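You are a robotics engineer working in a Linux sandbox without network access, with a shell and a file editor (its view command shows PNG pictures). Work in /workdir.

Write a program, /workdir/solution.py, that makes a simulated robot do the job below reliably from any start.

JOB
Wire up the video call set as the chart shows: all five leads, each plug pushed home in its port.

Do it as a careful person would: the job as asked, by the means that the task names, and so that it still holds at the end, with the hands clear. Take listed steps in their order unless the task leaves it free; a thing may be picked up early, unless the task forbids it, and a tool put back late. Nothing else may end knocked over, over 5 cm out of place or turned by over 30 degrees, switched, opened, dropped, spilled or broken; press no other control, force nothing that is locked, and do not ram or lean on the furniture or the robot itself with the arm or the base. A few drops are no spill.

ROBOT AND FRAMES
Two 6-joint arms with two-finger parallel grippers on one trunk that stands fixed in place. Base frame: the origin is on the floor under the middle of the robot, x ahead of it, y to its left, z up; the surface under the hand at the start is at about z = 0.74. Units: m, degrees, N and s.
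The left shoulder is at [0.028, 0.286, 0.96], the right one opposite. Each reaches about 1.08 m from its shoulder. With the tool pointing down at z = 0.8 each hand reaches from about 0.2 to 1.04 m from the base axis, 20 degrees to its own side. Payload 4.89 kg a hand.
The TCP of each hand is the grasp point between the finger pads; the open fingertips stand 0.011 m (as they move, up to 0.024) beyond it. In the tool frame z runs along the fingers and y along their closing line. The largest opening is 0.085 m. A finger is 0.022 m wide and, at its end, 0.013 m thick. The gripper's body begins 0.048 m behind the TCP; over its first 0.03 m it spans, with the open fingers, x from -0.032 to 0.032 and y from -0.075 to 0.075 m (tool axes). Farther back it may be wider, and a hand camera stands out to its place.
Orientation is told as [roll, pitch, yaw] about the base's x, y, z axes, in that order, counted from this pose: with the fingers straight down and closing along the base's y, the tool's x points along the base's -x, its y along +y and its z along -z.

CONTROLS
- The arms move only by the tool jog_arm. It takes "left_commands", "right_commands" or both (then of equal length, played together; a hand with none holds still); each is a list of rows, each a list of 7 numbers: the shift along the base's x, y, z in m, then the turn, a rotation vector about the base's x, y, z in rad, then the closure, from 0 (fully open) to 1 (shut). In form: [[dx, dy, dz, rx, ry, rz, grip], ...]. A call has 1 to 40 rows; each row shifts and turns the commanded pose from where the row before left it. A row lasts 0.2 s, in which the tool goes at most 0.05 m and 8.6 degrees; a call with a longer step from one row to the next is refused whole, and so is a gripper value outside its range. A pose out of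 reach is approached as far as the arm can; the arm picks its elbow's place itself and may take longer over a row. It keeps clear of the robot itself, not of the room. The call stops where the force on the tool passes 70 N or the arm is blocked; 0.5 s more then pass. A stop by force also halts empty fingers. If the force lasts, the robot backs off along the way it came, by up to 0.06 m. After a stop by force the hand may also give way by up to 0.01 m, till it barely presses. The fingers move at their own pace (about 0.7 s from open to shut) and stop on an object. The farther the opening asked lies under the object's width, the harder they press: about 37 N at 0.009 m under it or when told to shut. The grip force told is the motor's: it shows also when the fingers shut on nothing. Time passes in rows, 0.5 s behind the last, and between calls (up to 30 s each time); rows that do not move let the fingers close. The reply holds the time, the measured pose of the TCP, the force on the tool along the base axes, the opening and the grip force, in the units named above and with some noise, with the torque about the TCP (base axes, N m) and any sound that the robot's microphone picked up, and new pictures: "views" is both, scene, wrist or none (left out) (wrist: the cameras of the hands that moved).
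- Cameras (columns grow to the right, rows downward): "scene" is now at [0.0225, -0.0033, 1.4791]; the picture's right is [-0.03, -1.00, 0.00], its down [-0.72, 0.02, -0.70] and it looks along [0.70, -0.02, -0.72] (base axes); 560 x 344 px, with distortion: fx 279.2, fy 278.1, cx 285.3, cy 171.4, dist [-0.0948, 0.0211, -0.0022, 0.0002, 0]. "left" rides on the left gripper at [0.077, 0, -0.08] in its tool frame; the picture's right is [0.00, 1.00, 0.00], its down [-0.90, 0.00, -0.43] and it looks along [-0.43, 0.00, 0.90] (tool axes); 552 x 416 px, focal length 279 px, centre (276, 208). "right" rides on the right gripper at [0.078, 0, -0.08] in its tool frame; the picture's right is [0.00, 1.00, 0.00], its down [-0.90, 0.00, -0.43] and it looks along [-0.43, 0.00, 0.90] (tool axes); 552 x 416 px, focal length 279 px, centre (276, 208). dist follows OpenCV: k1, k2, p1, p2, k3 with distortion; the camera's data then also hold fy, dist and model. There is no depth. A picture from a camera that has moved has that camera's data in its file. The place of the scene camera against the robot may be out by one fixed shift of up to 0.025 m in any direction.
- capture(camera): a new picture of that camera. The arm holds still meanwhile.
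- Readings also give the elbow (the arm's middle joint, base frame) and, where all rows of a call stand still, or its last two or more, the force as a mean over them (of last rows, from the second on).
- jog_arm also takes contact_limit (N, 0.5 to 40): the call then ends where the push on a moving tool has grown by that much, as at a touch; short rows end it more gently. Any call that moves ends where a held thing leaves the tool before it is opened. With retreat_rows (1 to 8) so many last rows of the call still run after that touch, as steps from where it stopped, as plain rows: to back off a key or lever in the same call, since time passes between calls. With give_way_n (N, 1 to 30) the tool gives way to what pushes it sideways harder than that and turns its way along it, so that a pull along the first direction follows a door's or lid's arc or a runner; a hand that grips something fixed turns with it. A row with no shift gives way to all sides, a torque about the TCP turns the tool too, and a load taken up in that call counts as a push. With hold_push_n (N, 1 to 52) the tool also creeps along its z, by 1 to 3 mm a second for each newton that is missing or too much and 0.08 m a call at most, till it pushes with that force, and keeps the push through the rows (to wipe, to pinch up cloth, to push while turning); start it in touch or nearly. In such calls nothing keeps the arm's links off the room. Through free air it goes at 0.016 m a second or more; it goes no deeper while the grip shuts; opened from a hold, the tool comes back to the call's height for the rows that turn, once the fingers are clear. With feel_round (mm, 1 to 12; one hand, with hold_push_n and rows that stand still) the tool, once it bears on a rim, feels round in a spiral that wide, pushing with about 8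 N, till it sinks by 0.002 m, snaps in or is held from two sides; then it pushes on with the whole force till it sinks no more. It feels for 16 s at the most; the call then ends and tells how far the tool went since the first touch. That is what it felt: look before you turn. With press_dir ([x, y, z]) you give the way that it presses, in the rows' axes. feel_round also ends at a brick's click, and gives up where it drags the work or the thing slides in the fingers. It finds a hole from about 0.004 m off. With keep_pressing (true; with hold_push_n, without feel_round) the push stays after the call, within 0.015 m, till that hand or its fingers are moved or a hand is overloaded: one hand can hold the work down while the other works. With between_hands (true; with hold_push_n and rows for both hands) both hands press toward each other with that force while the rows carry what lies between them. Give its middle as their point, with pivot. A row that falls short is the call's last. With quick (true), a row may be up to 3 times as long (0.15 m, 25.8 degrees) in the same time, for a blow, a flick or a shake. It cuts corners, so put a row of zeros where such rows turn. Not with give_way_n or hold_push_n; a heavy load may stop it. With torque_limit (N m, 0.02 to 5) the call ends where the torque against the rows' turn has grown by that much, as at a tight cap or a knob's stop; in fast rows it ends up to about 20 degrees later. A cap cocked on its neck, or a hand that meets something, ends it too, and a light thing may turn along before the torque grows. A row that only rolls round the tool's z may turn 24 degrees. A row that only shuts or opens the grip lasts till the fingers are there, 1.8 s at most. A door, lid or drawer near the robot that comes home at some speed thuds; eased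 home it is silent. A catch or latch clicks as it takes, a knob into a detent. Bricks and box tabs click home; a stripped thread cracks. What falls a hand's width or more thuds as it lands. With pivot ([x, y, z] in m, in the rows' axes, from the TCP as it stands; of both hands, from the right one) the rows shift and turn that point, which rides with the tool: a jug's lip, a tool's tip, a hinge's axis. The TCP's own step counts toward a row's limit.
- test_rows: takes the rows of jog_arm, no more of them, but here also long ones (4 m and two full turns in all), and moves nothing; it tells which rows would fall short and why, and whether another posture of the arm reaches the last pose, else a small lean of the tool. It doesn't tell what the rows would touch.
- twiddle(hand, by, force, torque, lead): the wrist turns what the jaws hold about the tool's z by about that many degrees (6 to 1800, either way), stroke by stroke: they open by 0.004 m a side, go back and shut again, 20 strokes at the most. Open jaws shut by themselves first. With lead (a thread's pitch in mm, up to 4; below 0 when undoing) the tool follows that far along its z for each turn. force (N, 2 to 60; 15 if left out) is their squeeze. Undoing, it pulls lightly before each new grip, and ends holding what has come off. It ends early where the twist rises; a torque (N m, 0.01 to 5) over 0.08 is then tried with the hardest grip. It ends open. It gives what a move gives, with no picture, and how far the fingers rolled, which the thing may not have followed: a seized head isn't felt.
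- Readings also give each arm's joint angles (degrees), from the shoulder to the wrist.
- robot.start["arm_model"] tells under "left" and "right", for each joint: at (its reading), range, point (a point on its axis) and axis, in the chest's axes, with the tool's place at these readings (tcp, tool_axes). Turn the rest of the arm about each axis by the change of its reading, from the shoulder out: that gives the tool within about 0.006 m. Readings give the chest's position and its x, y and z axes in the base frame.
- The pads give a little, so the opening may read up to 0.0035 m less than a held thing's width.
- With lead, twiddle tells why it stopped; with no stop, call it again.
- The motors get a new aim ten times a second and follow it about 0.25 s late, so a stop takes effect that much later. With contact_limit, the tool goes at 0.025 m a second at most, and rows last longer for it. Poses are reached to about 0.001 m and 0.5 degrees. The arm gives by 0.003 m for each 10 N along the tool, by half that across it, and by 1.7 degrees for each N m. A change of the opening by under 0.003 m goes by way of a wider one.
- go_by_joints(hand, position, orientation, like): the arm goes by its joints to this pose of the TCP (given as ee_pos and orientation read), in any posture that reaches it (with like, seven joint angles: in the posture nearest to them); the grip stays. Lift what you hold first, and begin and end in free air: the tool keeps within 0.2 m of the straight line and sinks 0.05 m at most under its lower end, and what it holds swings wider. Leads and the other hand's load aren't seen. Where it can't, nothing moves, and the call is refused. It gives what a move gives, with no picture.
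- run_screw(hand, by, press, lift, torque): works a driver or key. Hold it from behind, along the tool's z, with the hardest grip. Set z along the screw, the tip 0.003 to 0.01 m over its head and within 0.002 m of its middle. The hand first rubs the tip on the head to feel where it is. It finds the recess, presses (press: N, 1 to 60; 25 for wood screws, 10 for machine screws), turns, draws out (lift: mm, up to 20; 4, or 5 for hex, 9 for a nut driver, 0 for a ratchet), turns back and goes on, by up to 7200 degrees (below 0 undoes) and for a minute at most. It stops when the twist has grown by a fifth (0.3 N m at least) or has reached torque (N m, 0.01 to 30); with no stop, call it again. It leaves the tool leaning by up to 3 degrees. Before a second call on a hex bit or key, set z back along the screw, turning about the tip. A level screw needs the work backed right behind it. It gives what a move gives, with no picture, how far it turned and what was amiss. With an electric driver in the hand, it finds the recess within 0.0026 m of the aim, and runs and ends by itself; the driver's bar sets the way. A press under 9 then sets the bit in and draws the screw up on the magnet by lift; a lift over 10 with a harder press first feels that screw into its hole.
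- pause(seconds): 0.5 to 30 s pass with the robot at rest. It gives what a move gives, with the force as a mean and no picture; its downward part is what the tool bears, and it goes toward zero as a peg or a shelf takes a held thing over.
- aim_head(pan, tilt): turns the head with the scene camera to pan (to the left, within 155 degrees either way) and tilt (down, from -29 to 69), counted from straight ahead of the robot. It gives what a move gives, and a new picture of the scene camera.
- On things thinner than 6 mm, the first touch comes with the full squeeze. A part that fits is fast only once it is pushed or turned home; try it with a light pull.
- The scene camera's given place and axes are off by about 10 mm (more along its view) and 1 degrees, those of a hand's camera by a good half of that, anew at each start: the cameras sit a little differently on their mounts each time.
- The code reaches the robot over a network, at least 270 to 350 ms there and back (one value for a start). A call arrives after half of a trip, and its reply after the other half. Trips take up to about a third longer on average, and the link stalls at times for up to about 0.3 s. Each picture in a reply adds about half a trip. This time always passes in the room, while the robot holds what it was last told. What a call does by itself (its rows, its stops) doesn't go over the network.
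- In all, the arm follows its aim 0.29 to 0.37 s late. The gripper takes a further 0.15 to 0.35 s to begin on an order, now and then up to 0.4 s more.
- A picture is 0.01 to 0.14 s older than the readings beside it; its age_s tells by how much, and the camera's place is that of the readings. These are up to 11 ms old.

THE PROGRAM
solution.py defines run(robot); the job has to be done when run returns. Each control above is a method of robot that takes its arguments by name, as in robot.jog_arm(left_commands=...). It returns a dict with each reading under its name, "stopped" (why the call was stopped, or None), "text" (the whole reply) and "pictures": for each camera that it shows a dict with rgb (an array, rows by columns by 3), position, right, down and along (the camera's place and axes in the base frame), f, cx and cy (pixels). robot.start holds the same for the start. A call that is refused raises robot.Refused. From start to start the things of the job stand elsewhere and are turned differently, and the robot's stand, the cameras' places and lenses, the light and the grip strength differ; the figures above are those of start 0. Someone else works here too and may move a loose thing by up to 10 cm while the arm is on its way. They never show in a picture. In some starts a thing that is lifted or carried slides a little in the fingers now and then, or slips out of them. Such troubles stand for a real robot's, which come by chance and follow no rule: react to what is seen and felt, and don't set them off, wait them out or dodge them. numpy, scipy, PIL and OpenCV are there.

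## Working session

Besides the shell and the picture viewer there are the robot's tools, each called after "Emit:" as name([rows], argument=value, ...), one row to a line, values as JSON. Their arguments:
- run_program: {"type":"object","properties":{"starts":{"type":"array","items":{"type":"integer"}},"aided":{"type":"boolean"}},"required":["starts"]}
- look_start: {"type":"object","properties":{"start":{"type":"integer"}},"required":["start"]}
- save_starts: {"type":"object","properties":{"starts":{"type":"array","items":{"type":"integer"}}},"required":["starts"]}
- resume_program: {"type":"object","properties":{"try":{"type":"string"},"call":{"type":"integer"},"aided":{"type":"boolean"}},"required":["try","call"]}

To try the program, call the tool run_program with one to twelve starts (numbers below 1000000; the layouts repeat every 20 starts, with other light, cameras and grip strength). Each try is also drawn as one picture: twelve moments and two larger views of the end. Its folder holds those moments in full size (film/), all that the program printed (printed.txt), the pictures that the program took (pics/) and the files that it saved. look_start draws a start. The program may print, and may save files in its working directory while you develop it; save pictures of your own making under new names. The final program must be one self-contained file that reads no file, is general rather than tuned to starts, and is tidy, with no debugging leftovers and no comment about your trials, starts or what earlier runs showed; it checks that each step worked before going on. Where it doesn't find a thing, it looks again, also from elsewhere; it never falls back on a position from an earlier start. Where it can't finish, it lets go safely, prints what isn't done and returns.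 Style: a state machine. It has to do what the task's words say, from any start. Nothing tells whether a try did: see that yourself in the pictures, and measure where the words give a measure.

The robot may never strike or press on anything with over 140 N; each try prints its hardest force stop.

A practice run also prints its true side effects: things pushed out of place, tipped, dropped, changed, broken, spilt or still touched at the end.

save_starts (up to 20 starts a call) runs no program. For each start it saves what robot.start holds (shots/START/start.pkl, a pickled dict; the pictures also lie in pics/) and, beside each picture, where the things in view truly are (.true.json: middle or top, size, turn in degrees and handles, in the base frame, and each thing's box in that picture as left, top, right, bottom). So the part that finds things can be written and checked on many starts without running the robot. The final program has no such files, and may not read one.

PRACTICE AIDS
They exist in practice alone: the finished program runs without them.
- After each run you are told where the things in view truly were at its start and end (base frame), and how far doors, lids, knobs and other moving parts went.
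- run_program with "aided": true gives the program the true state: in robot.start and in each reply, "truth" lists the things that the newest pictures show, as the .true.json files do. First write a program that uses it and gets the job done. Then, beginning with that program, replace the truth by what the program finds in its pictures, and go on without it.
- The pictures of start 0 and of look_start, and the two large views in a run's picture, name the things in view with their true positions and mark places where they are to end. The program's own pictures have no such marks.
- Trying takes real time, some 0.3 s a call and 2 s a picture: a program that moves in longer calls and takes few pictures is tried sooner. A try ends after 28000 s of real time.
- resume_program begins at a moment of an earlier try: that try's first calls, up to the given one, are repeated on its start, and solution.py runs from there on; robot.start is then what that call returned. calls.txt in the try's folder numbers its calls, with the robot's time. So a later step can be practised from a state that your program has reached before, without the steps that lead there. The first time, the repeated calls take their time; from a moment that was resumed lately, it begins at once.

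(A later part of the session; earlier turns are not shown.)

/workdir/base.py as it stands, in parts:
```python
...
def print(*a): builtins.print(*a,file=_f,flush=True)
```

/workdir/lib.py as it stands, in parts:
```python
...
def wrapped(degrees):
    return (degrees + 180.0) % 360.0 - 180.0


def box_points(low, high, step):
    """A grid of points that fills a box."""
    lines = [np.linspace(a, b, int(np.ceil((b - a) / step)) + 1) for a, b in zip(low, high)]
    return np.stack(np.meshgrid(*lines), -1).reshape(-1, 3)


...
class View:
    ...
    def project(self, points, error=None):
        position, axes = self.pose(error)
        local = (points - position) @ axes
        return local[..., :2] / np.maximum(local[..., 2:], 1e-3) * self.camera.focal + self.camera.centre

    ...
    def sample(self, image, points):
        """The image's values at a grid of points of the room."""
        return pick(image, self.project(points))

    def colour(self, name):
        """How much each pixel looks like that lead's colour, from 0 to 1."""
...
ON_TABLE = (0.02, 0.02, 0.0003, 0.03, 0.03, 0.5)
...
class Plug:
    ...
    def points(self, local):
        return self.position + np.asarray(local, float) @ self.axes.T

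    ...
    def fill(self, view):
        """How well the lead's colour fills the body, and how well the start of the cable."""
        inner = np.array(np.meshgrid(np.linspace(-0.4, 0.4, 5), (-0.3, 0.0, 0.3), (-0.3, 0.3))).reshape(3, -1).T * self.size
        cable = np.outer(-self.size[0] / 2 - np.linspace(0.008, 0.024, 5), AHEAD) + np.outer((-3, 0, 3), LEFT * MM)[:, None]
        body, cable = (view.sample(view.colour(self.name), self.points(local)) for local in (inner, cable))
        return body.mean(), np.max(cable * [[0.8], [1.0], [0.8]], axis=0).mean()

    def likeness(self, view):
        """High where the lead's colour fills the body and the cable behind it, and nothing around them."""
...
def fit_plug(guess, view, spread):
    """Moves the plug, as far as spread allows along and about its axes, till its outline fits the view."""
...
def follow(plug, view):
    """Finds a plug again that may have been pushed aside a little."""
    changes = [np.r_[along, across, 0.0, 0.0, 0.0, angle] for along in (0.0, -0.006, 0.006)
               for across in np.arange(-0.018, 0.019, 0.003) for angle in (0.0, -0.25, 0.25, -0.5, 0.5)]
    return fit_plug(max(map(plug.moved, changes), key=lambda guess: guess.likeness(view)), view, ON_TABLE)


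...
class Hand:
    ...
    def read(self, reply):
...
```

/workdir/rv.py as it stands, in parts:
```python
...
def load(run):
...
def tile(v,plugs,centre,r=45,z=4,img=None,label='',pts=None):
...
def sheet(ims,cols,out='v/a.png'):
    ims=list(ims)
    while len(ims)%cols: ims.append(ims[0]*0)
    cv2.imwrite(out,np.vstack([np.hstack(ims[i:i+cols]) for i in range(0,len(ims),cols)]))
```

Emit:
run_program(starts=[20,30,24,35,21,22,26,31,36,38,40,41], aided=true)

```text
start 20: the program ran to its end; ended at 607 s after 260 calls; force stops 0; side effects: none; picture: runs/020_start20/film.png
truly, at the start (base frame, m): green lead middle [0.584, 0.083, 0.742]; green plug middle [0.715, 0.106, 0.745], turned -93.0 degrees; green plug middle [0.713, 0.032, 0.745], turned -103.0 degrees; red lead middle [0.645, 0.259, 0.742]; red plug middle [0.774, 0.23, 0.745], turned -116.0 degrees; red plug middle [0.748, 0.176, 0.745], turned -116.0 degrees; blue lead middle [0.659, 0.049, 0.743]; blue plug middle [0.787, 0.071, 0.745], turned -89.0 degrees; blue plug middle [0.79, 0.012, 0.745], turned -95.0 degrees; yellow lead middle [0.574, -0.235, 0.743]; yellow plug middle [0.703, -0.19, 0.746], turned -84.0 degrees; yellow plug middle [0.704, -0.25, 0.746], turned -78.0 degrees; white lead middle [0.679, -0.21, 0.742]; white plug middle [0.801, -0.165, 0.746], turned -84.0 degrees; white plug middle [0.812, -0.224, 0.746], turned -83.0 degrees; power supply middle [0.67, 0.4, 0.781], turned 0.0 degrees
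truly, at the end (base frame, m): green lead middle [0.731, 0.151, 0.755]; green plug middle [0.853, 0.092, 0.77], turned -90.0 degrees; red lead middle [0.725, 0.116, 0.754]; red plug middle [0.849, 0.176, 0.77], turned -90.0 degrees; red plug middle [0.849, 0.032, 0.77], turned -90.0 degrees; blue lead middle [0.723, -0.072, 0.754]; blue plug middle [0.85, -0.028, 0.77], turned -90.0 degrees; blue plug middle [0.85, -0.108, 0.77], turned -90.0 degrees; yellow lead middle [0.727, -0.254, 0.753]; yellow plug middle [0.853, -0.168, 0.77], turned -90.0 degrees; yellow plug middle [0.854, -0.308, 0.77], turned -90.0 degrees; white lead middle [0.727, -0.279, 0.754]; white plug middle [0.851, -0.228, 0.77], turned -90.0 degrees; white plug middle [0.851, -0.368, 0.77], turned -90.0 degrees; power supply middle [0.67, 0.4, 0.781], turned 0.0 degrees; blue drive middle [0.76, -0.54, 0.748], turned -94.0 degrees
All five leads are plugged in.

start 30: the program ran to its end; ended at 600 s after 266 calls; force stops 0; side effects: none; picture: runs/020_start30/film.png
truly, at the start (base frame, m): green lead middle [0.663, 0.074, 0.742]; green plug middle [0.789, 0.124, 0.745], turned -115.0 degrees; green plug middle [0.764, 0.069, 0.745], turned -115.0 degrees; red lead middle [0.565, 0.132, 0.742]; red plug middle [0.693, 0.166, 0.745], turned -88.0 degrees; red plug middle [0.695, 0.106, 0.745], turned -88.0 degrees; blue lead middle [0.593, -0.128, 0.742]; blue plug middle [0.724, -0.107, 0.745], turned -94.0 degrees; blue plug middle [0.72, -0.167, 0.745], turned -94.0 degrees; yellow lead middle [0.511, -0.382, 0.742]; yellow plug middle [0.626, -0.312, 0.746], turned -72.0 degrees; yellow plug middle [0.645, -0.369, 0.746], turned -72.0 degrees; white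 lead middle [0.518, -0.277, 0.742]; white plug middle [0.629, -0.204, 0.746], turned -70.0 degrees; white plug middle [0.65, -0.261, 0.746], turned -70.0 degrees; power supply middle [0.62, 0.35, 0.781], turned 0.0 degrees
truly, at the end (base frame, m): green lead middle [0.699, 0.08, 0.755]; green plug middle [0.803, 0.208, 0.77], turned -90.0 degrees; green plug middle [0.803, 0.042, 0.77], turned -90.0 degrees; red lead middle [0.674, 0.055, 0.754]; red plug middle [0.799, 0.126, 0.77], turned -90.0 degrees; red plug middle [0.799, -0.018, 0.77], turned -90.0 degrees; blue lead middle [0.673, -0.112, 0.754]; blue plug middle [0.801, -0.078, 0.77], turned -90.0 degrees; blue plug middle [0.801, -0.158, 0.77], turned -90.0 degrees; yellow lead middle [0.679, -0.31, 0.752]; yellow plug middle [0.804, -0.218, 0.77], turned -90.0 degrees; yellow plug middle [0.804, -0.358, 0.77], turned -90.0 degrees; white lead middle [0.675, -0.337, 0.754]; white plug middle [0.801, -0.278, 0.77], turned -90.0 degrees; white plug middle [0.801, -0.418, 0.77], turned -90.0 degrees; power supply middle [0.62, 0.35, 0.781], turned 0.0 degrees
All five leads are plugged in.

start 24: the program ran to its end; ended at 1070 s after 492 calls; force stops 0; side effects: none; picture: runs/020_start24/film.png
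truly, at the start (base frame, m): green lead middle [0.597, 0.093, 0.742]; green plug middle [0.689, 0.055, 0.745], turned -89.0 degrees; green plug middle [0.691, -0.005, 0.745], turned -89.0 degrees; red lead middle [0.53, 0.268, 0.742]; red plug middle [0.662, 0.286, 0.745], turned -96.0 degrees; red plug middle [0.656, 0.226, 0.745], turned -96.0 degrees; blue lead middle [0.478, 0.036, 0.742]; blue plug middle [0.61, 0.054, 0.745], turned -95.0 degrees; blue plug middle [0.604, -0.006, 0.745], turned -95.0 degrees; yellow lead middle [0.455, -0.297, 0.742]; yellow plug middle [0.555, -0.207, 0.746], turned -61.0 degrees; yellow plug middle [0.585, -0.259, 0.746], turned -61.0 degrees; white lead middle [0.591, -0.168, 0.742]; white plug middle [0.707, -0.153, 0.746], turned -75.0 degrees; white plug middle [0.723, -0.211, 0.746], turned -75.0 degrees; power supply middle [0.57, 0.45, 0.781], turned 0.0 degrees
truly, at the end (base frame, m): green lead middle [0.671, 0.197, 0.776]; green plug middle [0.753, 0.308, 0.77], turned -90.0 degrees; green plug middle [0.753, 0.142, 0.77], turned -90.0 degrees; red lead middle [0.624, 0.152, 0.754]; red plug middle [0.749, 0.226, 0.77], turned -90.0 degrees; red plug middle [0.749, 0.082, 0.77], turned -90.0 degrees; blue lead middle [0.623, -0.023, 0.754]; blue plug middle [0.75, 0.022, 0.77], turned -90.0 degrees; blue plug middle [0.75, -0.058, 0.77], turned -90.0 degrees; yellow lead middle [0.625, -0.191, 0.754]; yellow plug middle [0.753, -0.118, 0.77], turned -90.0 degrees; yellow plug middle [0.753, -0.258, 0.77], turned -90.0 degrees; white lead middle [0.635, -0.213, 0.753]; white plug middle [0.751, -0.178, 0.77], turned -89.0 degrees; white plug middle [0.751, -0.318, 0.77], turned -89.0 degrees; power supply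 middle [0.57, 0.45, 0.781], turned 0.0 degrees
All five leads are plugged in.

start 35: the program ran to its end; ended at 631 s after 280 calls; force stops 0; side effects: none; picture: runs/020_start35/film.png
truly, at the start (base frame, m): green lead middle [0.649, 0.171, 0.742]; green plug middle [0.783, 0.155, 0.745], turned -110.0 degrees; green plug middle [0.762, 0.099, 0.745], turned -110.0 degrees; red lead middle [0.656, 0.269, 0.742]; red plug middle [0.79, 0.275, 0.745], turned -95.0 degrees; red plug middle [0.775, 0.219, 0.745], turned -106.0 degrees; blue lead middle [0.559, -0.081, 0.742]; blue plug middle [0.685, -0.039, 0.745], turned -85.0 degrees; blue plug middle [0.691, -0.099, 0.745], turned -85.0 degrees; yellow lead middle [0.579, -0.367, 0.742]; yellow plug middle [0.707, -0.324, 0.746], turned -84.0 degrees; yellow plug middle [0.713, -0.383, 0.746], turned -84.0 degrees; white lead middle [0.616, -0.25, 0.742]; white plug middle [0.728, -0.179, 0.746], turned -71.0 degrees; white plug middle [0.747, -0.236, 0.746], turned -71.0 degrees; power supply middle [0.62, 0.4, 0.781], turned 0.0 degrees
truly, at the end (base frame, m): green lead middle [0.695, 0.167, 0.755]; green plug middle [0.803, 0.092, 0.77], turned -90.0 degrees; green plug middle [0.803, 0.258, 0.77], turned -90.0 degrees; red lead middle [0.675, 0.113, 0.753]; red plug middle [0.799, 0.176, 0.77], turned -90.0 degrees; red plug middle [0.799, 0.032, 0.77], turned -90.0 degrees; blue lead middle [0.673, -0.063, 0.754]; blue plug middle [0.8, -0.028, 0.77], turned -90.0 degrees; blue plug middle [0.801, -0.108, 0.77], turned -90.0 degrees; yellow lead middle [0.676, -0.245, 0.754]; yellow plug middle [0.804, -0.168, 0.77], turned -90.0 degrees; yellow plug middle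 [0.804, -0.308, 0.77], turned -90.0 degrees; white lead middle [0.68, -0.272, 0.753]; white plug middle [0.801, -0.228, 0.77], turned -90.0 degrees; white plug middle [0.801, -0.368, 0.77], turned -90.0 degrees; power supply middle [0.62, 0.4, 0.781], turned 0.0 degrees
All five leads are plugged in.

start 21: the program ran to its end; ended at 622 s after 270 calls; force stops 0; side effects: none; picture: runs/020_start21/film.png
truly, at the start (base frame, m): green lead middle [0.654, 0.111, 0.742]; green plug middle [0.753, 0.202, 0.745], turned -61.0 degrees; green plug middle [0.783, 0.149, 0.745], turned -61.0 degrees; red lead middle [0.555, 0.368, 0.742]; red plug middle [0.688, 0.371, 0.745], turned -102.0 degrees; red plug middle [0.675, 0.312, 0.745], turned -102.0 degrees; blue lead middle [0.61, 0.012, 0.742]; blue plug middle [0.729, 0.07, 0.745], turned -77.0 degrees; blue plug middle [0.743, 0.012, 0.745], turned -77.0 degrees; yellow lead middle [0.506, -0.281, 0.743]; yellow plug middle [0.618, -0.207, 0.747], turned -66.0 degrees; yellow plug middle [0.639, -0.259, 0.746], turned -68.0 degrees; white lead middle [0.644, -0.162, 0.742]; white plug middle [0.74, -0.071, 0.746], turned -59.0 degrees; white plug middle [0.77, -0.123, 0.746], turned -59.0 degrees; power supply middle [0.62, 0.5, 0.781], turned 0.0 degrees
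truly, at the end (base frame, m): green lead middle [0.682, 0.248, 0.753]; green plug middle [0.803, 0.358, 0.77], turned -90.0 degrees; green plug middle [0.803, 0.192, 0.77], turned -90.0 degrees; red lead middle [0.675, 0.215, 0.755]; red plug middle [0.799, 0.276, 0.77], turned -90.0 degrees; red plug middle [0.799, 0.132, 0.77], turned -91.0 degrees; blue lead middle [0.673, 0.027, 0.754]; blue plug middle [0.8, 0.072, 0.77], turned -90.0 degrees; blue plug middle [0.801, -0.008, 0.77], turned -90.0 degrees; yellow lead middle [0.675, -0.132, 0.754]; yellow plug middle [0.803, -0.068, 0.77], turned -90.0 degrees; yellow plug middle [0.804, -0.208, 0.77], turned -90.0 degrees; white lead middle [0.675, -0.198, 0.753]; white plug middle [0.801, -0.128, 0.77], turned -90.0 degrees; white plug middle [0.801, -0.268, 0.77], turned -90.0 degrees; power supply middle [0.62, 0.5, 0.781], turned 0.0 degrees
All five leads are plugged in.

start 22: the program ran to its end; ended at 1654 s after 822 calls; force stops 0; side effects: none; picture: runs/020_start22/film.png
truly, at the start (base frame, m): green lead middle [0.495, 0.186, 0.742]; green plug middle [0.622, 0.235, 0.745], turned -85.0 degrees; green plug middle [0.627, 0.175, 0.745], turned -85.0 degrees; red lead middle [0.369, 0.253, 0.742]; red plug middle [0.496, 0.291, 0.745], turned -86.0 degrees; red plug middle [0.5, 0.231, 0.745], turned -86.0 degrees; blue lead middle [0.455, -0.021, 0.742]; blue plug middle [0.574, 0.049, 0.745], turned -72.0 degrees; blue plug middle [0.582, -0.011, 0.745], turned -70.0 degrees; yellow lead middle [0.492, -0.169, 0.742]; yellow plug middle [0.631, -0.173, 0.746], turned -117.0 degrees; yellow plug middle [0.604, -0.227, 0.746], turned -117.0 degrees; white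 lead middle [0.414, -0.1, 0.743]; white plug middle [0.538, -0.068, 0.746], turned -89.0 degrees; white plug middle [0.549, -0.125, 0.746], turned -92.0 degrees; power supply middle [0.47, 0.5, 0.781], turned 0.0 degrees
truly, at the end (base frame, m): green lead middle [0.535, 0.242, 0.754]; green plug middle [0.653, 0.358, 0.77], turned -90.0 degrees; green plug middle [0.653, 0.192, 0.77], turned -90.0 degrees; red lead middle [0.524, 0.209, 0.755]; red plug middle [0.649, 0.276, 0.77], turned -90.0 degrees; red plug middle [0.649, 0.132, 0.77], turned -90.0 degrees; blue lead middle [0.523, 0.037, 0.754]; blue plug middle [0.651, 0.072, 0.77], turned -90.0 degrees; blue plug middle [0.651, -0.008, 0.77], turned -90.0 degrees; yellow lead middle [0.529, -0.16, 0.752]; yellow plug middle [0.653, -0.068, 0.77], turned -90.0 degrees; yellow plug middle [0.652, -0.209, 0.77], turned -88.0 degrees; white lead middle [0.525, -0.19, 0.754]; white plug middle [0.651, -0.128, 0.77], turned -90.0 degrees; white plug middle [0.651, -0.268, 0.77], turned -90.0 degrees; power supply middle [0.47, 0.5, 0.781], turned 0.0 degrees
truly, parts that move: green mailer left inner wall turns from 90 (shut) to 0 (open) degrees: 0 at the start, 0 to 0 on the way, 0 at the end
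All five leads are plugged in.

start 26: the program ran to its end; ended at 1170 s after 569 calls; force stops 0; side effects: none; picture: runs/020_start26/film.png
truly, at the start (base frame, m): green lead middle [0.513, 0.099, 0.742]; green plug middle [0.639, 0.051, 0.745], turned -124.0 degrees; green plug middle [0.605, 0.001, 0.745], turned -124.0 degrees; red lead middle [0.539, 0.227, 0.742]; red plug middle [0.671, 0.209, 0.745], turned -111.0 degrees; red plug middle [0.649, 0.153, 0.745], turned -111.0 degrees; blue lead middle [0.53, -0.035, 0.742]; blue plug middle [0.657, -0.075, 0.745], turned -121.0 degrees; blue plug middle [0.626, -0.127, 0.745], turned -121.0 degrees; yellow lead middle [0.546, -0.364, 0.742]; yellow plug middle [0.678, -0.341, 0.746], turned -93.0 degrees; yellow plug middle [0.675, -0.401, 0.746], turned -93.0 degrees; white lead middle [0.468, -0.237, 0.742]; white plug middle [0.598, -0.21, 0.746], turned -91.0 degrees; white plug middle [0.597, -0.27, 0.746], turned -91.0 degrees; orange drive middle [0.51, -0.59, 0.748], turned -87.0 degrees
truly, at the end (base frame, m): green lead middle [0.627, 0.115, 0.754]; green plug middle [0.753, 0.208, 0.77], turned -90.0 degrees; green plug middle [0.753, 0.042, 0.77], turned -90.0 degrees; red lead middle [0.632, 0.086, 0.753]; red plug middle [0.749, 0.126, 0.77], turned -90.0 degrees; red plug middle [0.749, -0.018, 0.77], turned -91.0 degrees; blue lead middle [0.623, -0.123, 0.754]; blue plug middle [0.751, -0.078, 0.77], turned -90.0 degrees; blue plug middle [0.75, -0.158, 0.77], turned -90.0 degrees; yellow lead middle [0.628, -0.308, 0.753]; yellow plug middle [0.754, -0.218, 0.77], turned -90.0 degrees; yellow plug middle [0.753, -0.358, 0.77], turned -90.0 degrees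; white lead middle [0.626, -0.335, 0.755]; white plug middle [0.751, -0.278, 0.77], turned -90.0 degrees; white plug middle [0.751, -0.418, 0.77], turned -90.0 degrees; power supply middle [0.57, 0.35, 0.781], turned 0.0 degrees
All five leads are plugged in.

start 31: the program ran to its end; ended at 568 s after 242 calls; force stops 0; side effects: none; picture: runs/020_start31/film.png
truly, at the start (base frame, m): green lead middle [0.376, -0.019, 0.761]; green plug middle [0.505, 0.03, 0.745], turned 117.0 degrees; green plug middle [0.491, -0.073, 0.745], turned 39.0 degrees; red lead middle [0.486, 0.203, 0.742]; red plug middle [0.614, 0.166, 0.745], turned -119.0 degrees; red plug middle [0.584, 0.114, 0.745], turned -119.0 degrees; blue lead middle [0.498, -0.176, 0.742]; blue plug middle [0.614, -0.112, 0.745], turned -76.0 degrees; blue plug middle [0.631, -0.17, 0.745], turned -74.0 degrees; yellow lead middle [0.42, -0.407, 0.742]; yellow plug middle [0.553, -0.387, 0.746], turned -94.0 degrees; yellow plug middle [0.548, -0.446, 0.746], turned -94.0 degrees; white lead middle [0.406, -0.102, 0.743]; white plug middle [0.538, -0.098, 0.746], turned -100.0 degrees; white plug middle [0.527, -0.157, 0.747], turned -104.0 degrees; blue drive middle [0.56, -0.59, 0.748], turned -94.0 degrees
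truly, at the end (base frame, m): green lead middle [0.529, 0.118, 0.767]; green plug middle [0.653, 0.208, 0.77], turned 26.0 degrees; green plug middle [0.653, 0.042, 0.77], turned -84.0 degrees; red lead middle [0.53, 0.082, 0.753]; red plug middle [0.649, 0.126, 0.77], turned -90.0 degrees; red plug middle [0.649, -0.018, 0.77], turned -90.0 degrees; blue lead middle [0.523, -0.113, 0.754]; blue plug middle [0.651, -0.078, 0.77], turned -90.0 degrees; blue plug middle [0.65, -0.158, 0.77], turned -90.0 degrees; yellow lead middle [0.525, -0.294, 0.754]; yellow plug middle [0.654, -0.218, 0.77], turned -90.0 degrees; yellow plug middle [0.652, -0.358, 0.771], turned -91.0 degrees; white lead middle [0.53, -0.322, 0.753]; white plug middle [0.651, -0.278, 0.77], turned -90.0 degrees; white plug middle [0.65, -0.418, 0.77], turned -91.0 degrees; power supply middle [0.47, 0.35, 0.781], turned 0.0 degrees
All five leads are plugged in.

start 36: the program ran to its end; ended at 938 s after 430 calls; force stops 0; side effects: none; picture: runs/020_start36/film.png
truly, at the start (base frame, m): green lead middle [0.584, 0.125, 0.742]; green plug middle [0.694, 0.203, 0.745], turned -67.0 degrees; green plug middle [0.717, 0.148, 0.745], turned -67.0 degrees; red lead middle [0.468, 0.193, 0.742]; red plug middle [0.574, 0.273, 0.745], turned -66.0 degrees; red plug middle [0.598, 0.218, 0.745], turned -66.0 degrees; blue lead middle [0.606, -0.014, 0.742]; blue plug middle [0.738, 0.003, 0.745], turned -96.0 degrees; blue plug middle [0.732, -0.057, 0.745], turned -96.0 degrees; yellow lead middle [0.429, -0.31, 0.741]; yellow plug middle [0.521, -0.213, 0.746], turned -56.0 degrees; yellow plug middle [0.555, -0.263, 0.746], turned -56.0 degrees; white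 lead middle [0.565, -0.14, 0.742]; white plug middle [0.696, -0.159, 0.746], turned -111.0 degrees; white plug middle [0.674, -0.215, 0.746], turned -111.0 degrees; blue drive middle [0.66, -0.49, 0.748], turned -94.0 degrees
truly, at the end (base frame, m): green lead middle [0.633, 0.197, 0.754]; green plug middle [0.753, 0.142, 0.77], turned -90.0 degrees; red lead middle [0.625, 0.163, 0.754]; red plug middle [0.749, 0.226, 0.77], turned -90.0 degrees; red plug middle [0.749, 0.082, 0.77], turned -90.0 degrees; blue lead middle [0.623, -0.013, 0.754]; blue plug middle [0.75, 0.022, 0.77], turned -90.0 degrees; blue plug middle [0.751, -0.058, 0.77], turned -90.0 degrees; yellow lead middle [0.626, -0.197, 0.753]; yellow plug middle [0.754, -0.118, 0.77], turned -90.0 degrees; yellow plug middle [0.753, -0.258, 0.77], turned -90.0 degrees; white lead middle [0.624, -0.243, 0.755]; white plug middle [0.751, -0.178, 0.77], turned -90.0 degrees; white plug middle [0.751, -0.318, 0.77], turned -90.0 degrees; power supply middle [0.57, 0.45, 0.781], turned 0.0 degrees; blue drive middle [0.66, -0.49, 0.748], turned -94.0 degrees
All five leads are plugged in.

start 38: the program ran to its end; ended at 599 s after 274 calls; force stops 0; side effects: none; picture: runs/020_start38/film.png
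truly, at the start (base frame, m): green lead middle [0.556, 0.08, 0.742]; green plug middle [0.685, 0.116, 0.745], turned -87.0 degrees; green plug middle [0.688, 0.059, 0.745], turned -87.0 degrees; red lead middle [0.588, 0.202, 0.742]; red plug middle [0.72, 0.212, 0.745], turned -99.0 degrees; red plug middle [0.711, 0.152, 0.745], turned -99.0 degrees; blue lead middle [0.598, 0.014, 0.744]; blue plug middle [0.721, -0.038, 0.745], turned -122.0 degrees; blue plug middle [0.684, -0.085, 0.745], turned -124.0 degrees; yellow lead middle [0.534, -0.334, 0.742]; yellow plug middle [0.657, -0.28, 0.746], turned -79.0 degrees; yellow plug middle [0.668, -0.338, 0.746], turned -79.0 degrees; white lead middle [0.624, -0.234, 0.742]; white plug middle [0.734, -0.161, 0.746], turned -69.0 degrees; white plug middle [0.755, -0.217, 0.746], turned -70.0 degrees; power supply middle [0.62, 0.4, 0.781], turned 0.0 degrees
truly, at the end (base frame, m): green lead middle [0.681, 0.149, 0.755]; green plug middle [0.803, 0.092, 0.77], turned -90.0 degrees; red lead middle [0.675, 0.115, 0.754]; red plug middle [0.799, 0.176, 0.77], turned -90.0 degrees; red plug middle [0.799, 0.032, 0.77], turned -90.0 degrees; blue lead middle [0.673, -0.073, 0.753]; blue plug middle [0.8, -0.028, 0.77], turned -90.0 degrees; blue plug middle [0.8, -0.108, 0.77], turned -90.0 degrees; yellow lead middle [0.676, -0.244, 0.754]; yellow plug middle [0.803, -0.168, 0.77], turned -90.0 degrees; yellow plug middle [0.803, -0.308, 0.77], turned -90.0 degrees; white lead middle [0.68, -0.272, 0.753]; white plug middle [0.801, -0.228, 0.77], turned -90.0 degrees; white plug middle [0.801, -0.368, 0.77], turned -91.0 degrees; power supply middle [0.62, 0.4, 0.781], turned 0.0 degrees; blue drive middle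 [0.71, -0.54, 0.748], turned -94.0 degrees
All five leads are plugged in.

start 40: the program ran to its end; ended at 1842 s after 837 calls; force stops 0; side effects: none; picture: runs/020_start40/film.png
truly, at the start (base frame, m): green lead middle [0.584, 0.083, 0.742]; green plug middle [0.715, 0.106, 0.745], turned -93.0 degrees; green plug middle [0.713, 0.032, 0.745], turned -103.0 degrees; red lead middle [0.645, 0.259, 0.742]; red plug middle [0.774, 0.23, 0.745], turned -116.0 degrees; red plug middle [0.748, 0.176, 0.745], turned -116.0 degrees; blue lead middle [0.659, 0.049, 0.743]; blue plug middle [0.787, 0.071, 0.745], turned -89.0 degrees; blue plug middle [0.79, 0.012, 0.745], turned -95.0 degrees; yellow lead middle [0.574, -0.235, 0.743]; yellow plug middle [0.703, -0.19, 0.746], turned -84.0 degrees; yellow plug middle [0.704, -0.25, 0.746], turned -78.0 degrees; white lead middle [0.679, -0.21, 0.742]; white plug middle [0.801, -0.165, 0.746], turned -84.0 degrees; white plug middle [0.812, -0.224, 0.746], turned -83.0 degrees; power supply middle [0.67, 0.4, 0.781], turned 0.0 degrees
truly, at the end (base frame, m): green lead middle [0.584, 0.083, 0.742]; green plug middle [0.715, 0.106, 0.745], turned -93.0 degrees; green plug middle [0.713, 0.032, 0.745], turned -103.0 degrees; red lead middle [0.645, 0.259, 0.742]; red plug middle [0.774, 0.23, 0.745], turned -116.0 degrees; red plug middle [0.748, 0.176, 0.745], turned -116.0 degrees; blue lead middle [0.659, 0.049, 0.743]; blue plug middle [0.787, 0.071, 0.745], turned -89.0 degrees; blue plug middle [0.79, 0.012, 0.745], turned -95.0 degrees; yellow lead middle [0.725, -0.235, 0.754]; yellow plug middle [0.853, -0.168, 0.77], turned -90.0 degrees; yellow plug middle [0.853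, -0.308, 0.77], turned -90.0 degrees; white lead middle [0.693, -0.207, 0.748]; white plug middle [0.851, -0.228, 0.77], turned -90.0 degrees; white plug middle [0.701, -0.349, 0.746], turned -154.0 degrees; power supply middle [0.67, 0.4, 0.781], turned 0.0 degrees
Not done (ports counted from the left): port 1 has no green plug, port 2 has no red plug, port 3 has no green plug, port 4 has no red plug, port 5 has no blue plug, port 6 has no blue plug, port 10 has no white plug

start 41: the program ran to its end; ended at 683 s after 284 calls; force stops 0; side effects: none; picture: runs/020_start41/film.png
truly, at the start (base frame, m): green lead middle [0.654, 0.111, 0.742]; green plug middle [0.753, 0.202, 0.745], turned -61.0 degrees; green plug middle [0.783, 0.149, 0.745], turned -61.0 degrees; red lead middle [0.555, 0.368, 0.742]; red plug middle [0.688, 0.371, 0.745], turned -102.0 degrees; red plug middle [0.675, 0.312, 0.745], turned -102.0 degrees; blue lead middle [0.61, 0.012, 0.742]; blue plug middle [0.729, 0.07, 0.745], turned -77.0 degrees; blue plug middle [0.743, 0.012, 0.745], turned -77.0 degrees; yellow lead middle [0.506, -0.281, 0.743]; yellow plug middle [0.618, -0.207, 0.747], turned -66.0 degrees; yellow plug middle [0.639, -0.259, 0.746], turned -68.0 degrees; white lead middle [0.644, -0.162, 0.742]; white plug middle [0.74, -0.071, 0.746], turned -59.0 degrees; white plug middle [0.77, -0.123, 0.746], turned -59.0 degrees; power supply middle [0.62, 0.5, 0.781], turned 0.0 degrees
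truly, at the end (base frame, m): green lead middle [0.683, 0.247, 0.753]; green plug middle [0.803, 0.358, 0.77], turned -90.0 degrees; green plug middle [0.803, 0.192, 0.77], turned -90.0 degrees; red lead middle [0.675, 0.213, 0.754]; red plug middle [0.8, 0.276, 0.77], turned -90.0 degrees; red plug middle [0.799, 0.132, 0.77], turned -90.0 degrees; blue lead middle [0.673, 0.027, 0.754]; blue plug middle [0.801, 0.072, 0.77], turned -90.0 degrees; blue plug middle [0.801, -0.008, 0.77], turned -90.0 degrees; yellow lead middle [0.679, -0.162, 0.754]; yellow plug middle [0.803, -0.068, 0.77], turned -91.0 degrees; yellow plug middle [0.803, -0.208, 0.77], turned -90.0 degrees; white lead middle [0.675, -0.188, 0.755]; white plug middle [0.801, -0.128, 0.77], turned -90.0 degrees; white plug middle [0.8, -0.268, 0.77], turned -90.0 degrees; power supply middle [0.62, 0.5, 0.781], turned 0.0 degrees
All five leads are plugged in.
```

```bash
cd /workdir && python3 sum.py 020_start40 | cut -c1-300 | head -70
```

```text
== 020_start40 [864.8 -68.4 739.1 -0. ] (cpu 16.8)
  #27 p9 w[-52 -158] y7 q1.03 try 1 CARRY tilt 15 yaw 7 shift -2  
      approach #29-32
  #37 p9 w[-53 -157] y8 q1.00 try 2 CARRY tilt 8 yaw 8 shift -2 clr 4.5 entry [0. -20.] 
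      approach #39-44
  #49 p9 w[-53 -157] y6 q1.01 try 3 SET_DOWN tilt 0 yaw 6 shift 0  
      approach #51-54
  #59 p9 w[-51 -157] y7 q1.02 try 4 SET_DOWN tilt 0 yaw 7 shift -0 clr 4.5 entry [0. -20.] 
      grasp #66-69>SET_DOWN w11.9 g36 | set_down #70-75
  #80 p9 w[-104 -203] y3 q1.05 try 1 CARRY tilt 15 yaw 3 shift -2  
      approach #82-85
  #90 p9 w[-105 -205] y3 q1.05 try 2 CARRY tilt 8 yaw 3 shift -2 clr 4.5 entry [0. -20.] 
      approach #92-97
  #102 p9 w[-106 -204] y4 q1.05 try 3 SET_DOWN tilt 0 yaw 4 shift -0  
      approach #104-107
  #112 p9 w[-105 -205] y4 q1.03 try 4 SET_DOWN tilt 0 yaw 4 shift -0 clr 4.5 entry [0. -20.] 
      grasp #119-122>SET_DOWN w12.0 g36 | set_down #123-128
  #133 p9 w[-103 -226] y-1 q1.03 try 1 CARRY tilt 15 yaw -1 shift -2  
      approach #135-138
  #143 p9 w[-104 -226] y-0 q1.03 try 2 CARRY tilt 8 yaw -0 shift -2 clr 4.5 entry [0. -20.] 
      approach #145-150
  #155 p9 w[-104 -226] y-1 q1.02 try 3 SET_DOWN tilt 0 yaw -2 shift 0  
      approach #157-160
  #165 p9 w[-104 -226] y-2 q1.02 try 4 SET_DOWN tilt 0 yaw -2 shift 0 clr 4.5 entry [0. -20.] 
      approach #167-172
  #177 p7 w[-65 -97] y7 q1.03 try 1 CARRY tilt 15 yaw 7 shift -2  
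      approach #180-183
  #188 p9 w[-103 -226] y-1 q1.02 try 5 PULL_CLEAR tilt 0 yaw -5 shift -44 clr 0.0 entry [0. -16.] 
      #194 [-146 -225 26] F [-0.7 1. 0.4] w11.5 r 5 LIM | grasp #194-196>PULL_CLEAR w3.0 g36 | pull_clear #197-202
  #207 p9 w[-130 -272] y-19 q1.01 try 1 CARRY tilt 15 yaw -19 shift -2  
      approach #209-212
  #217 p9 w[-131 -271] y-19 q1.02 try 2 CARRY tilt 8 yaw -19 shift -2 clr 4.5 entry [0. -20.] 
      approach #219-224
  #229 p9 w[-130 -271] y-19 q1.02 try 3 SET_DOWN tilt 0 yaw -19 shift -0  
      approach #231-234
  #239 p9 w[-131 -270] y-18 q0.99 try 4 SET_DOWN tilt 0 yaw -18 shift -0 clr 4.5 entry [0. -20.] 
      approach #241-246
  #251 p9 w[-130 -270] y-19 q1.01 try 5 PULL_CLEAR tilt 0 yaw -23 shift -44 clr 0.0 entry [-4. -12.] 
      grasp #257-258>PULL_CLEAR w2.7 g36 | pull_clear #259-264
  #269 p9 w[-171 -301] y-29 q1.00 try 1 CARRY tilt 15 yaw -29 shift -2  
      approach #271-274
  #279 p9 w[-171 -301] y-29 q0.98 try 2 CARRY tilt 8 yaw -29 shift -2 clr 4.5 entry [-12. -16.] 
      approach #281-286
  #291 p9 w[-162 -305] y-29 q0.81 try 3 SET_DOWN tilt 0 yaw -29 shift 0  
      approach #293-296
  #301 p9 w[-171 -300] y-29 q0.99 try 4 SET_DOWN tilt 0 yaw -29 shift 0 clr 4.5 entry [-12. -16.] 
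      approach #303-308
  #313 p9 w[-170 -299] y-29 q0.98 try 5 PULL_CLEAR tilt 0 yaw -33 shift -44 clr 0.0 entry [-8. -12.] 
      grasp #319-320>PULL_CLEAR w2.9 g35 | pull_clear #321-326
  #331 p9 w[-175 -255] y-31 q1.00 try 1 CARRY tilt 15 yaw -31 shift -2  
      approach #333-336
  #341 p9 w[-170 -257] y-31 q0.81 try 2 CARRY tilt 8 yaw -31 shift -2 clr 4.5 entry [-12. -16.] 
      approach #343-348
  #353 p9 w[-176 -254] y-31 q0.98 try 3 SET_DOWN tilt 0 yaw -31 shift -0  
      approach #355-358
  #363 p9 w[-176 -255] y-31 q0.98 try 4 SET_DOWN tilt 0 yaw -31 shift 0 clr 4.5 entry [-12. -16.] 
      approach #365-370
  #375 p9 w[-176 -256] y-31 q0.99 try 5 PULL_CLEAR tilt 0 yaw -31 shift -44 clr 0.0 entry [-8. -12.] 
      #381 [-213 -234 24] F [0.6 -1.1 0.6] w11.4 r 5 LIM | grasp #381-383>PULL_CLEAR w2.9 g36 | pull_clear #384-389
  #394 p9 w[-191 -215] y-30 q0.98 try 1 CARRY tilt 15 yaw -30 shift -2  
      approach #396-399
  #404 p9 w[-191 -216] y-31 q1.01 try 2 CARRY tilt 8 yaw -31 shift -2 clr 4.5 entry [-12. -16.] 
      approach #406-411
  #416 p9 w[-191 -217] y-32 q0.97 try 3 SET_DOWN tilt 0 yaw -32 shift -28  entry [-8. -12.] 
      #423 [-214. -202 28] F [-0.4 0.1 2.1] w14.2 r 6 LIM | grasp #423-427>SET_DOWN w6.3 g35 | set_down #428-433
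  #438 p9 w[-184 -234] y-17 q1.01 try 1 CARRY tilt 15 yaw -17 shift -2  
      approach #440-443
  #448 p9 w[-183 -235] y-17 q1.02 try 2 CARRY tilt 8 yaw -17 shift -2 clr 4.5 entry [0. -20.] 
      approach #450-455
  #460 p9 w[-185 -235] y-17 q1.00 try 3 SET_DOWN tilt 0 yaw -17 shift -0  
```

```bash
cd /workdir && cat > t_fo.py <<'EOF'
from rv import *
import sys
ims=[]
for a in sys.argv[2:]:
    s,n=map(int,a.split(':'))
    get=load('%s_start%d'%(sys.argv[1],s)); v=get(n); p=v.loose[v.rec['port']]; q=follow(p,v); f=fit_plug(p,v,ON_TABLE)
    for k,r in (('follow',q),('fit',f)):
        d=(r.position-p.position)@p.axes*1e3
        print(s,v.n,k,d,'yaw %.0f'%wrapped(r.yaw-p.yaw),'q %.2f'%r.quality,'fill %.2f'%r.fill(v)[0],'like %.2f'%r.likeness(v),'| p fill %.2f like %.2f'%(p.fill(v)[0],p.likeness(v)))
    ims.append(tile(v,[p,q],v.project(p.position),r=70,z=2,label='%d %d'%(s,v.n)))
    ims.append(tile(v,[p,q],v.project(p.position),r=70,z=2,img=v.colour(p.name)))
sheet(ims,4)
EOF
python3 t_fo.py 020 40:31 40:43 40:84 40:137; for s in 22 24 26 36; do python3 sum.py 020_start$s | cut -c1-150 | head -24; done
```

```text
40 31 follow [-0.1  1.4 -0. ] yaw 2 q 0.35 fill 0.52 like 0.94 | p fill 0.59 like 0.99
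40 31 fit [-0.2 -0.4 -0. ] yaw -7 q 0.37 fill 0.57 like 0.93 | p fill 0.59 like 0.99
40 43 follow [18.  -0.3 -0. ] yaw -2 q 0.33 fill 0.05 like 0.55 | p fill 0.55 like 1.03
40 43 fit [0. 0. 0.] yaw 0 q 0.00 fill 0.55 like 1.03 | p fill 0.55 like 1.03
40 84 follow [ 0.6 -3.1 -0. ] yaw -5 q 0.41 fill 0.45 like 0.78 | p fill 0.33 like 0.63
40 84 fit [0. 0. 0.] yaw 0 q 0.00 fill 0.33 like 0.63 | p fill 0.33 like 0.63
40 137 follow [-6.  0.  0.] yaw 0 q 0.00 fill 0.53 like 0.95 | p fill 0.39 like 0.81
40 137 fit [ 0.7 -2.  -0. ] yaw -8 q 0.33 fill 0.45 like 0.83 | p fill 0.39 like 0.81
== 020_start22 [665.2 31.6 739.8 -0.2] (cpu 17.6)
  ok: 0 2 4 5 3se 1 6 8
  #172 p9 w[-117 -158] y-2 q1.02 try 1 CARRY tilt 15 yaw -3 shift -2  
      approach #174-177
  #182 p9 w[-116 -158] y-2 q1.02 try 2 CARRY tilt 8 yaw -2 shift -2 clr 4.5 entry [0. -20.] 
      approach #184-189
  #194 p9 w[-117 -157] y-2 q1.02 try 3 SET_DOWN tilt 0 yaw -3 shift -0  
      approach #196-199
  #204 p9 w[-117 -157] y-2 q1.02 try 4 SET_DOWN tilt 0 yaw -2 shift -0 clr 4.5 entry [0. -20.] 
      approach #206-211
  #216 p7 w[-127 -100] y-3 q1.02 try 1 CARRY tilt 15 yaw -4 shift -5  
      approach #219-222
  #227 p9 w[-116 -158] y-2 q1.03 try 5 PULL_CLEAR tilt 0 yaw -2 shift -44 clr 0.0 entry [0. -16.] 
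      #233 [-159 -156 28] F [-0.6 0. 1.1] w11.5 r 5 LIM | grasp #233-235 w11.5 g0
  #240 p7 w[-127 -100] y-3 q1.01 try 2 CARRY tilt 8 yaw -3 shift -2 clr 4.5 entry [0. 20.] 
      approach #243-248
  #253 p9 w[-116 -157] y-2 q1.02 try 6 SET_DOWN tilt 0 yaw -2 shift -28  entry [-4. -16.] 
      #262 [-142 -159 28] F [-0.2 -0.2 1.9] w15.2 r 6 LIM | grasp #262-266>SET_DOWN w7.2 g21 | set_down #267-272
  #277 p9 w[-110 -160] y1 q1.01 try 1 CARRY tilt 15 yaw 1 shift -2  
      approach #279-282
  #287 p9 w[-109 -159] y1 q1.02 try 2 CARRY tilt 8 yaw 0 shift -2 clr 4.5 entry [0. -20.] 
      approach #289-294
  #299 p9 w[-110 -159] y1 q1.03 try 3 SET_DOWN tilt 0 yaw 1 shift 0  
      approach #301-304
== 020_start24 [765.7 -18.5 740.6 0.1] (cpu 17.5)
  #27 p9 w[-43 -192] y15 q1.05 try 1 CARRY tilt 15 yaw 15 shift -2  
      approach #29-32
  ok: 0 2
      overview #69-76 seated 02
  #77 p9 w[-44 -192] y14 q1.05 try 2 CARRY tilt 8 yaw 15 shift -2 clr 4.5 entry [0. -20.] 
      approach #79-84 | overview #85-94 seated 02
  #95 p9 w[-43 -194] y14 q1.05 try 3 SET_DOWN tilt 0 yaw 15 shift -0  
      approach #97-100
  #105 p9 w[-42 -193] y14 q1.05 try 4 SET_DOWN tilt 0 yaw 15 shift -0 clr 4.5 entry [0. -20.] 
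      approach #107-112
  #117 p7 w[-58 -134] y15 q1.05 try 1 CARRY tilt 15 yaw 15 shift -2  
      approach #120-123
  #128 p9 w[-42 -192] y15 q1.05 try 5 PULL_CLEAR tilt 0 yaw 3 shift -44 clr 0.0 entry [0. -16.] 
      grasp #134-135>PULL_CLEAR w3.4 g30 | pull_clear #136-141
  ok: 9
  #163 p7 w[-57 -136] y35 q1.05 try 2 CARRY tilt 8 yaw 35 shift -2 clr 4.5 entry [16. -12.] 
      approach #166-171 | overview #172-181 seated 029
  #182 p7 w[-57 -136] y35 q1.05 try 3 SET_DOWN tilt 0 yaw 35 shift 0  
      approach #185-188 | overview #189-200 seated 029
  #201 p7 w[-56 -137] y36 q1.03 try 4 SET_DOWN tilt 0 yaw 36 shift -0 clr 4.5 entry [16. -12.] 
      approach #203-208 | overview #209-218 seated 029
  #219 p7 w[-57 -136] y35 q1.05 try 5 PULL_CLEAR tilt 0 yaw 31 shift -44 clr 0.0 entry [8. -12.] 
      grasp #226-227>PULL_CLEAR w3.1 g31 | pull_clear #228-233
== 020_start26 [765.5 -117.7 739.3 0. ] (cpu 15.0)
  #27 p9 w[-169 -152] y-2 q1.02 try 1 CARRY tilt 15 yaw -2 shift -2  
      approach #29-32
  #37 p9 w[-169 -152] y-2 q1.02 try 2 CARRY tilt 8 yaw -2 shift -2 clr 4.5 entry [0. -20.] 
      approach #39-44
  #49 p9 w[-169 -151] y-1 q1.03 try 3 SET_DOWN tilt 0 yaw -1 shift -0  
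      grasp #54-55>SET_DOWN w12.0 g40 | set_down #56-61
  #66 p9 w[-164 -152] y0 q1.02 try 1 CARRY tilt 15 yaw 0 shift -2  
      approach #68-71
  #76 p9 w[-162 -153] y0 q1.03 try 2 CARRY tilt 8 yaw 0 shift -2 clr 4.5 entry [0. -20.] 
      approach #78-83
  #88 p9 w[-163 -153] y-0 q1.03 try 3 SET_DOWN tilt 0 yaw -0 shift -0  
      grasp #95-96>SET_DOWN w12.2 g40 | #99 [-162 -152 26. ] F [0.2 -0.1 0.5] w12.2 r 13 LIM | set_down #97-103
  ok: 6 8
  #143 p9 w[-152 -153] y0 q1.03 try 1 CARRY tilt 15 yaw 0 shift -2  
      approach #145-148
  #153 p9 w[-156 -152] y0 q1.04 try 2 CARRY tilt 8 yaw 0 shift -2 clr 4.5 entry [0. -20.] 
      approach #155-160
  #165 p9 w[-155 -149] y4 q1.03 try 3 SET_DOWN tilt 0 yaw 4 shift -0  
      grasp #170-171>SET_DOWN w12.0 g40 | #174 [-147 -154. 25] F [0.5 0.4 0.6] w12.0 r 13 LIM | set_down #172-178
  #183 p9 w[-146 -155] y1 q1.03 try 1 CARRY tilt 15 yaw 1 shift -2  
      approach #185-188
  #193 p9 w[-146 -152] y1 q1.03 try 2 CARRY tilt 8 yaw 1 shift -2 clr 4.5 entry [0. -20.] 
      approach #195-200
== 020_start36 [764.9 -17.8 739.9 -0. ] (cpu 15.6)
  ok: 0 2 4 5 3s 1 6 8
      reseat #181-183>INSERT | #184 [-21 -239 43] F [-0.4 -0.9 0.1] w14.5 heard: snap r 7 LIM | insert #184-184>RELEASE at [0.7 0.6 -0.1] | 1 gaps 8:5
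  #192 p9 w[-58 -209] y-21 q1.03 try 1 CARRY tilt 15 yaw -21 shift -2  
      approach #194-197
  #202 p9 w[-59 -208] y-21 q1.03 try 2 CARRY tilt 8 yaw -21 shift -2 clr 4.5 entry [0. 20.] 
      approach #204-209
  #214 p9 w[-58 -208] y-20 q1.02 try 3 SET_DOWN tilt 0 yaw -20 shift -0  
      grasp #219-220>SET_DOWN w11.9 g24 | set_down #221-226
  #231 p9 w[-98 -263] y-26 q0.98 try 1 CARRY tilt 15 yaw -26 shift -2  
      approach #233-236
  #241 p9 w[-99 -263] y-26 q0.98 try 2 CARRY tilt 8 yaw -26 shift -2 clr 4.5 entry [-12. -16.] 
      approach #243-248
  #253 p9 w[-98 -264] y-27 q0.98 try 3 SET_DOWN tilt 0 yaw -27 shift 0  
      approach #255-258
  #263 p9 w[-99 -262] y-27 q0.98 try 4 SET_DOWN tilt 0 yaw -27 shift 0 clr 4.5 entry [-12. -16.] 
      grasp #270-273>SET_DOWN w12.0 g24 | set_down #274-279
  ok: 9
  #303 p7 w[-36 -148] y-1 q1.05 try 1 CARRY tilt 15 yaw -1 shift -2  
      approach #305-308
  #313 p7 w[-36 -147] y-1 q1.05 try 2 CARRY tilt 8 yaw -1 shift -2 clr 4.5 entry [0. -20.] 
      approach #315-320
  #325 p7 w[-36 -148] y-1 q1.05 try 3 SET_DOWN tilt 0 yaw -1 shift -0  
      approach #327-330
```

View /workdir/v/a.png

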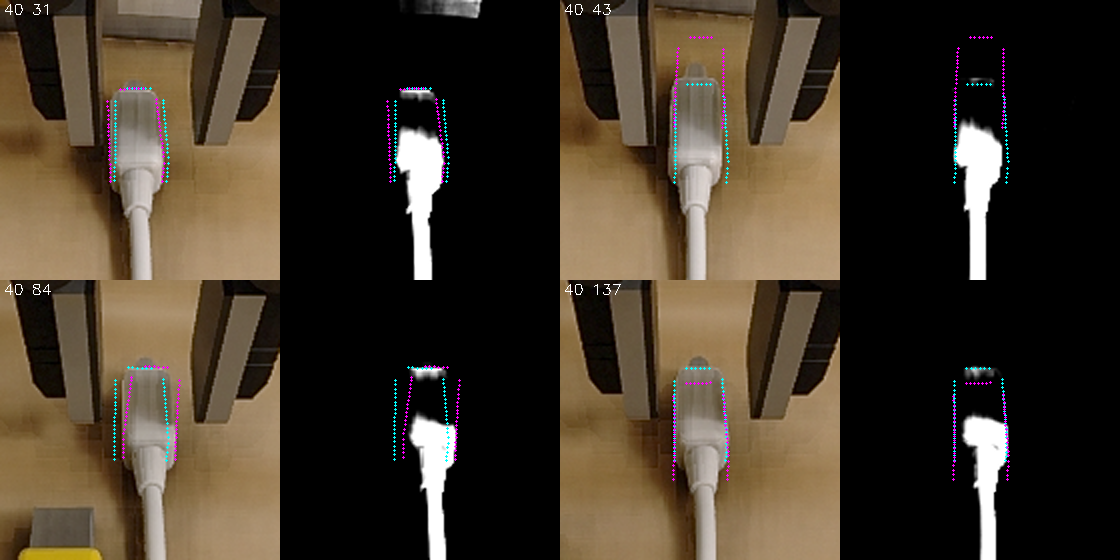

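```bash
cd /workdir && cat > t_fo2.py <<'EOF'
from rv import *
import re,glob,sys
R=[]
for d in sorted(sum([glob.glob('runs/%s_start*'%r) for r in sys.argv[1:]],[])):
    t=open(d+'/dbg.txt').read(); get=load(d[5:])
    for m in re.finditer(r'inspect #\S+ -> APPROACH port (\d) \w (\w).* (CARRY|SET_DOWN).*\n(?:     .*\n)*approach #(\d+)-(\d+) -> (\w+)',t):
        ns=[n for n in get.recs if int(m[4])<=n<=int(m[5])]
        if not ns: continue
        v=get(ns[0]); p=v.loose[v.rec['port']]
        if p.name!='white': continue
        body=p.points(box_points((0.002,-0.003,0.006),(0.011,0.003,0.006),0.003)); side=p.points(box_points((0.002,0.010,-0.006),(0.011,0.012,-0.006),0.003))
        side2=p.points(box_points((0.002,-0.012,-0.006),(0.011,-0.010,-0.006),0.003))
        a=np.median(v.sample(v.rgb,body),0); b=np.median(v.sample(v.rgb,np.vstack([side,side2])),0)
        R.append((d[5:],ns[0],a,b,p.fill(v)[0]))
seen=set()
for r in R:
    if r[0] in seen: continue
    seen.add(r[0]); print(r[0],r[1],r[2],'%.2f'%(r[2][2]/r[2][0]),r[3],'%.2f'%(r[3][2]/r[3][0]),'fill %.2f'%r[4])
print(np.percentile([r[2][2]/r[2][0] for r in R],[0,5,25,50,75,100])*100,np.percentile([r[3][2]/r[3][0] for r in R],[0,5,25,50,75,95,100])*100,np.percentile([r[4] for r in R],[0,1,5,25,50])*100)
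EOF
python3 t_fo2.py 019 020
```

```text
019_start20 31 [77.5 68.6 53.6] 0.69 [67.8 45.5 21.6] 0.32 fill 0.58
019_start21 66 [86.1 77.5 66.1] 0.77 [66.3 42.9 20.2] 0.30 fill 0.69
019_start22 190 [97.5 86.  71.7] 0.74 [40.1 21.4  7.4] 0.19 fill 0.43
019_start23 174 [96.  88.  75.6] 0.79 [71.2 49.4 24.2] 0.34 fill 0.72
019_start24 136 [71.9 62.2 45.2] 0.63 [61.4 41.  20.8] 0.34 fill 0.48
019_start25 32 [87.4 79.1 68. ] 0.78 [63.7 41.1 18. ] 0.28 fill 0.70
019_start26 31 [85.  75.  59.6] 0.70 [55.7 33.9 14.3] 0.26 fill 0.53
019_start27 69 [102.7  92.9  81.6] 0.79 [31.6 17.8  7.4] 0.23 fill 0.69
019_start29 32 [93.4 86.2 77.2] 0.83 [47.8 34.  20.4] 0.43 fill 0.75
019_start30 262 [81.8 72.  59. ] 0.72 [74.2 54.  27.7] 0.37 fill 0.51
019_start31 34 [93.8 68.1 34.3] 0.37 [88.3 79.1 69.9] 0.79 fill 0.10
019_start32 31 [85.3 73.3 59.5] 0.70 [33.6 18.6  8.3] 0.25 fill 0.44
020_start20 31 [78.1 67.9 49.1] 0.63 [71.7 52.6 26.9] 0.37 fill 0.64
020_start21 66 [93.  85.3 75.6] 0.81 [66.8 44.9 19.3] 0.29 fill 0.79
020_start22 176 [98.3 88.1 73.6] 0.75 [39.1 20.9  8.4] 0.21 fill 0.54
020_start24 31 [79.6 68.4 52.9] 0.67 [65.2 42.  18.9] 0.29 fill 0.54
020_start26 31 [93.4 83.8 70.4] 0.75 [70.3 47.6 21.5] 0.31 fill 0.51
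020_start30 212 [82.9 73.5 59. ] 0.71 [70.8 49.3 23.4] 0.33 fill 0.64
020_start31 34 [113.4 105.   96.1] 0.85 [34.4 17.6  7.3] 0.21 fill 0.94
020_start35 31 [84.1 72.2 56.7] 0.67 [48.4 30.7 13.2] 0.27 fill 0.63
020_start36 196 [128.5 118.7 107.1] 0.83 [54.2 34.2 14.9] 0.28 fill 0.55
020_start38 66 [85.  72.5 53.8] 0.63 [24.  11.9  4.4] 0.18 fill 0.62
020_start40 31 [87.8 78.5 65.9] 0.75 [83.6 64.6 37.8] 0.45 fill 0.59
020_start41 66 [95.1 83.9 72.1] 0.76 [64.  40.  19.2] 0.30 fill 0.79
[36.6 61.6 69.6 74.5 78.7 89.4] [11.8 17.7 26.2 33.1 39.6 49.  79.1] [10.3 15.7 19.2 38.  51.4]
```

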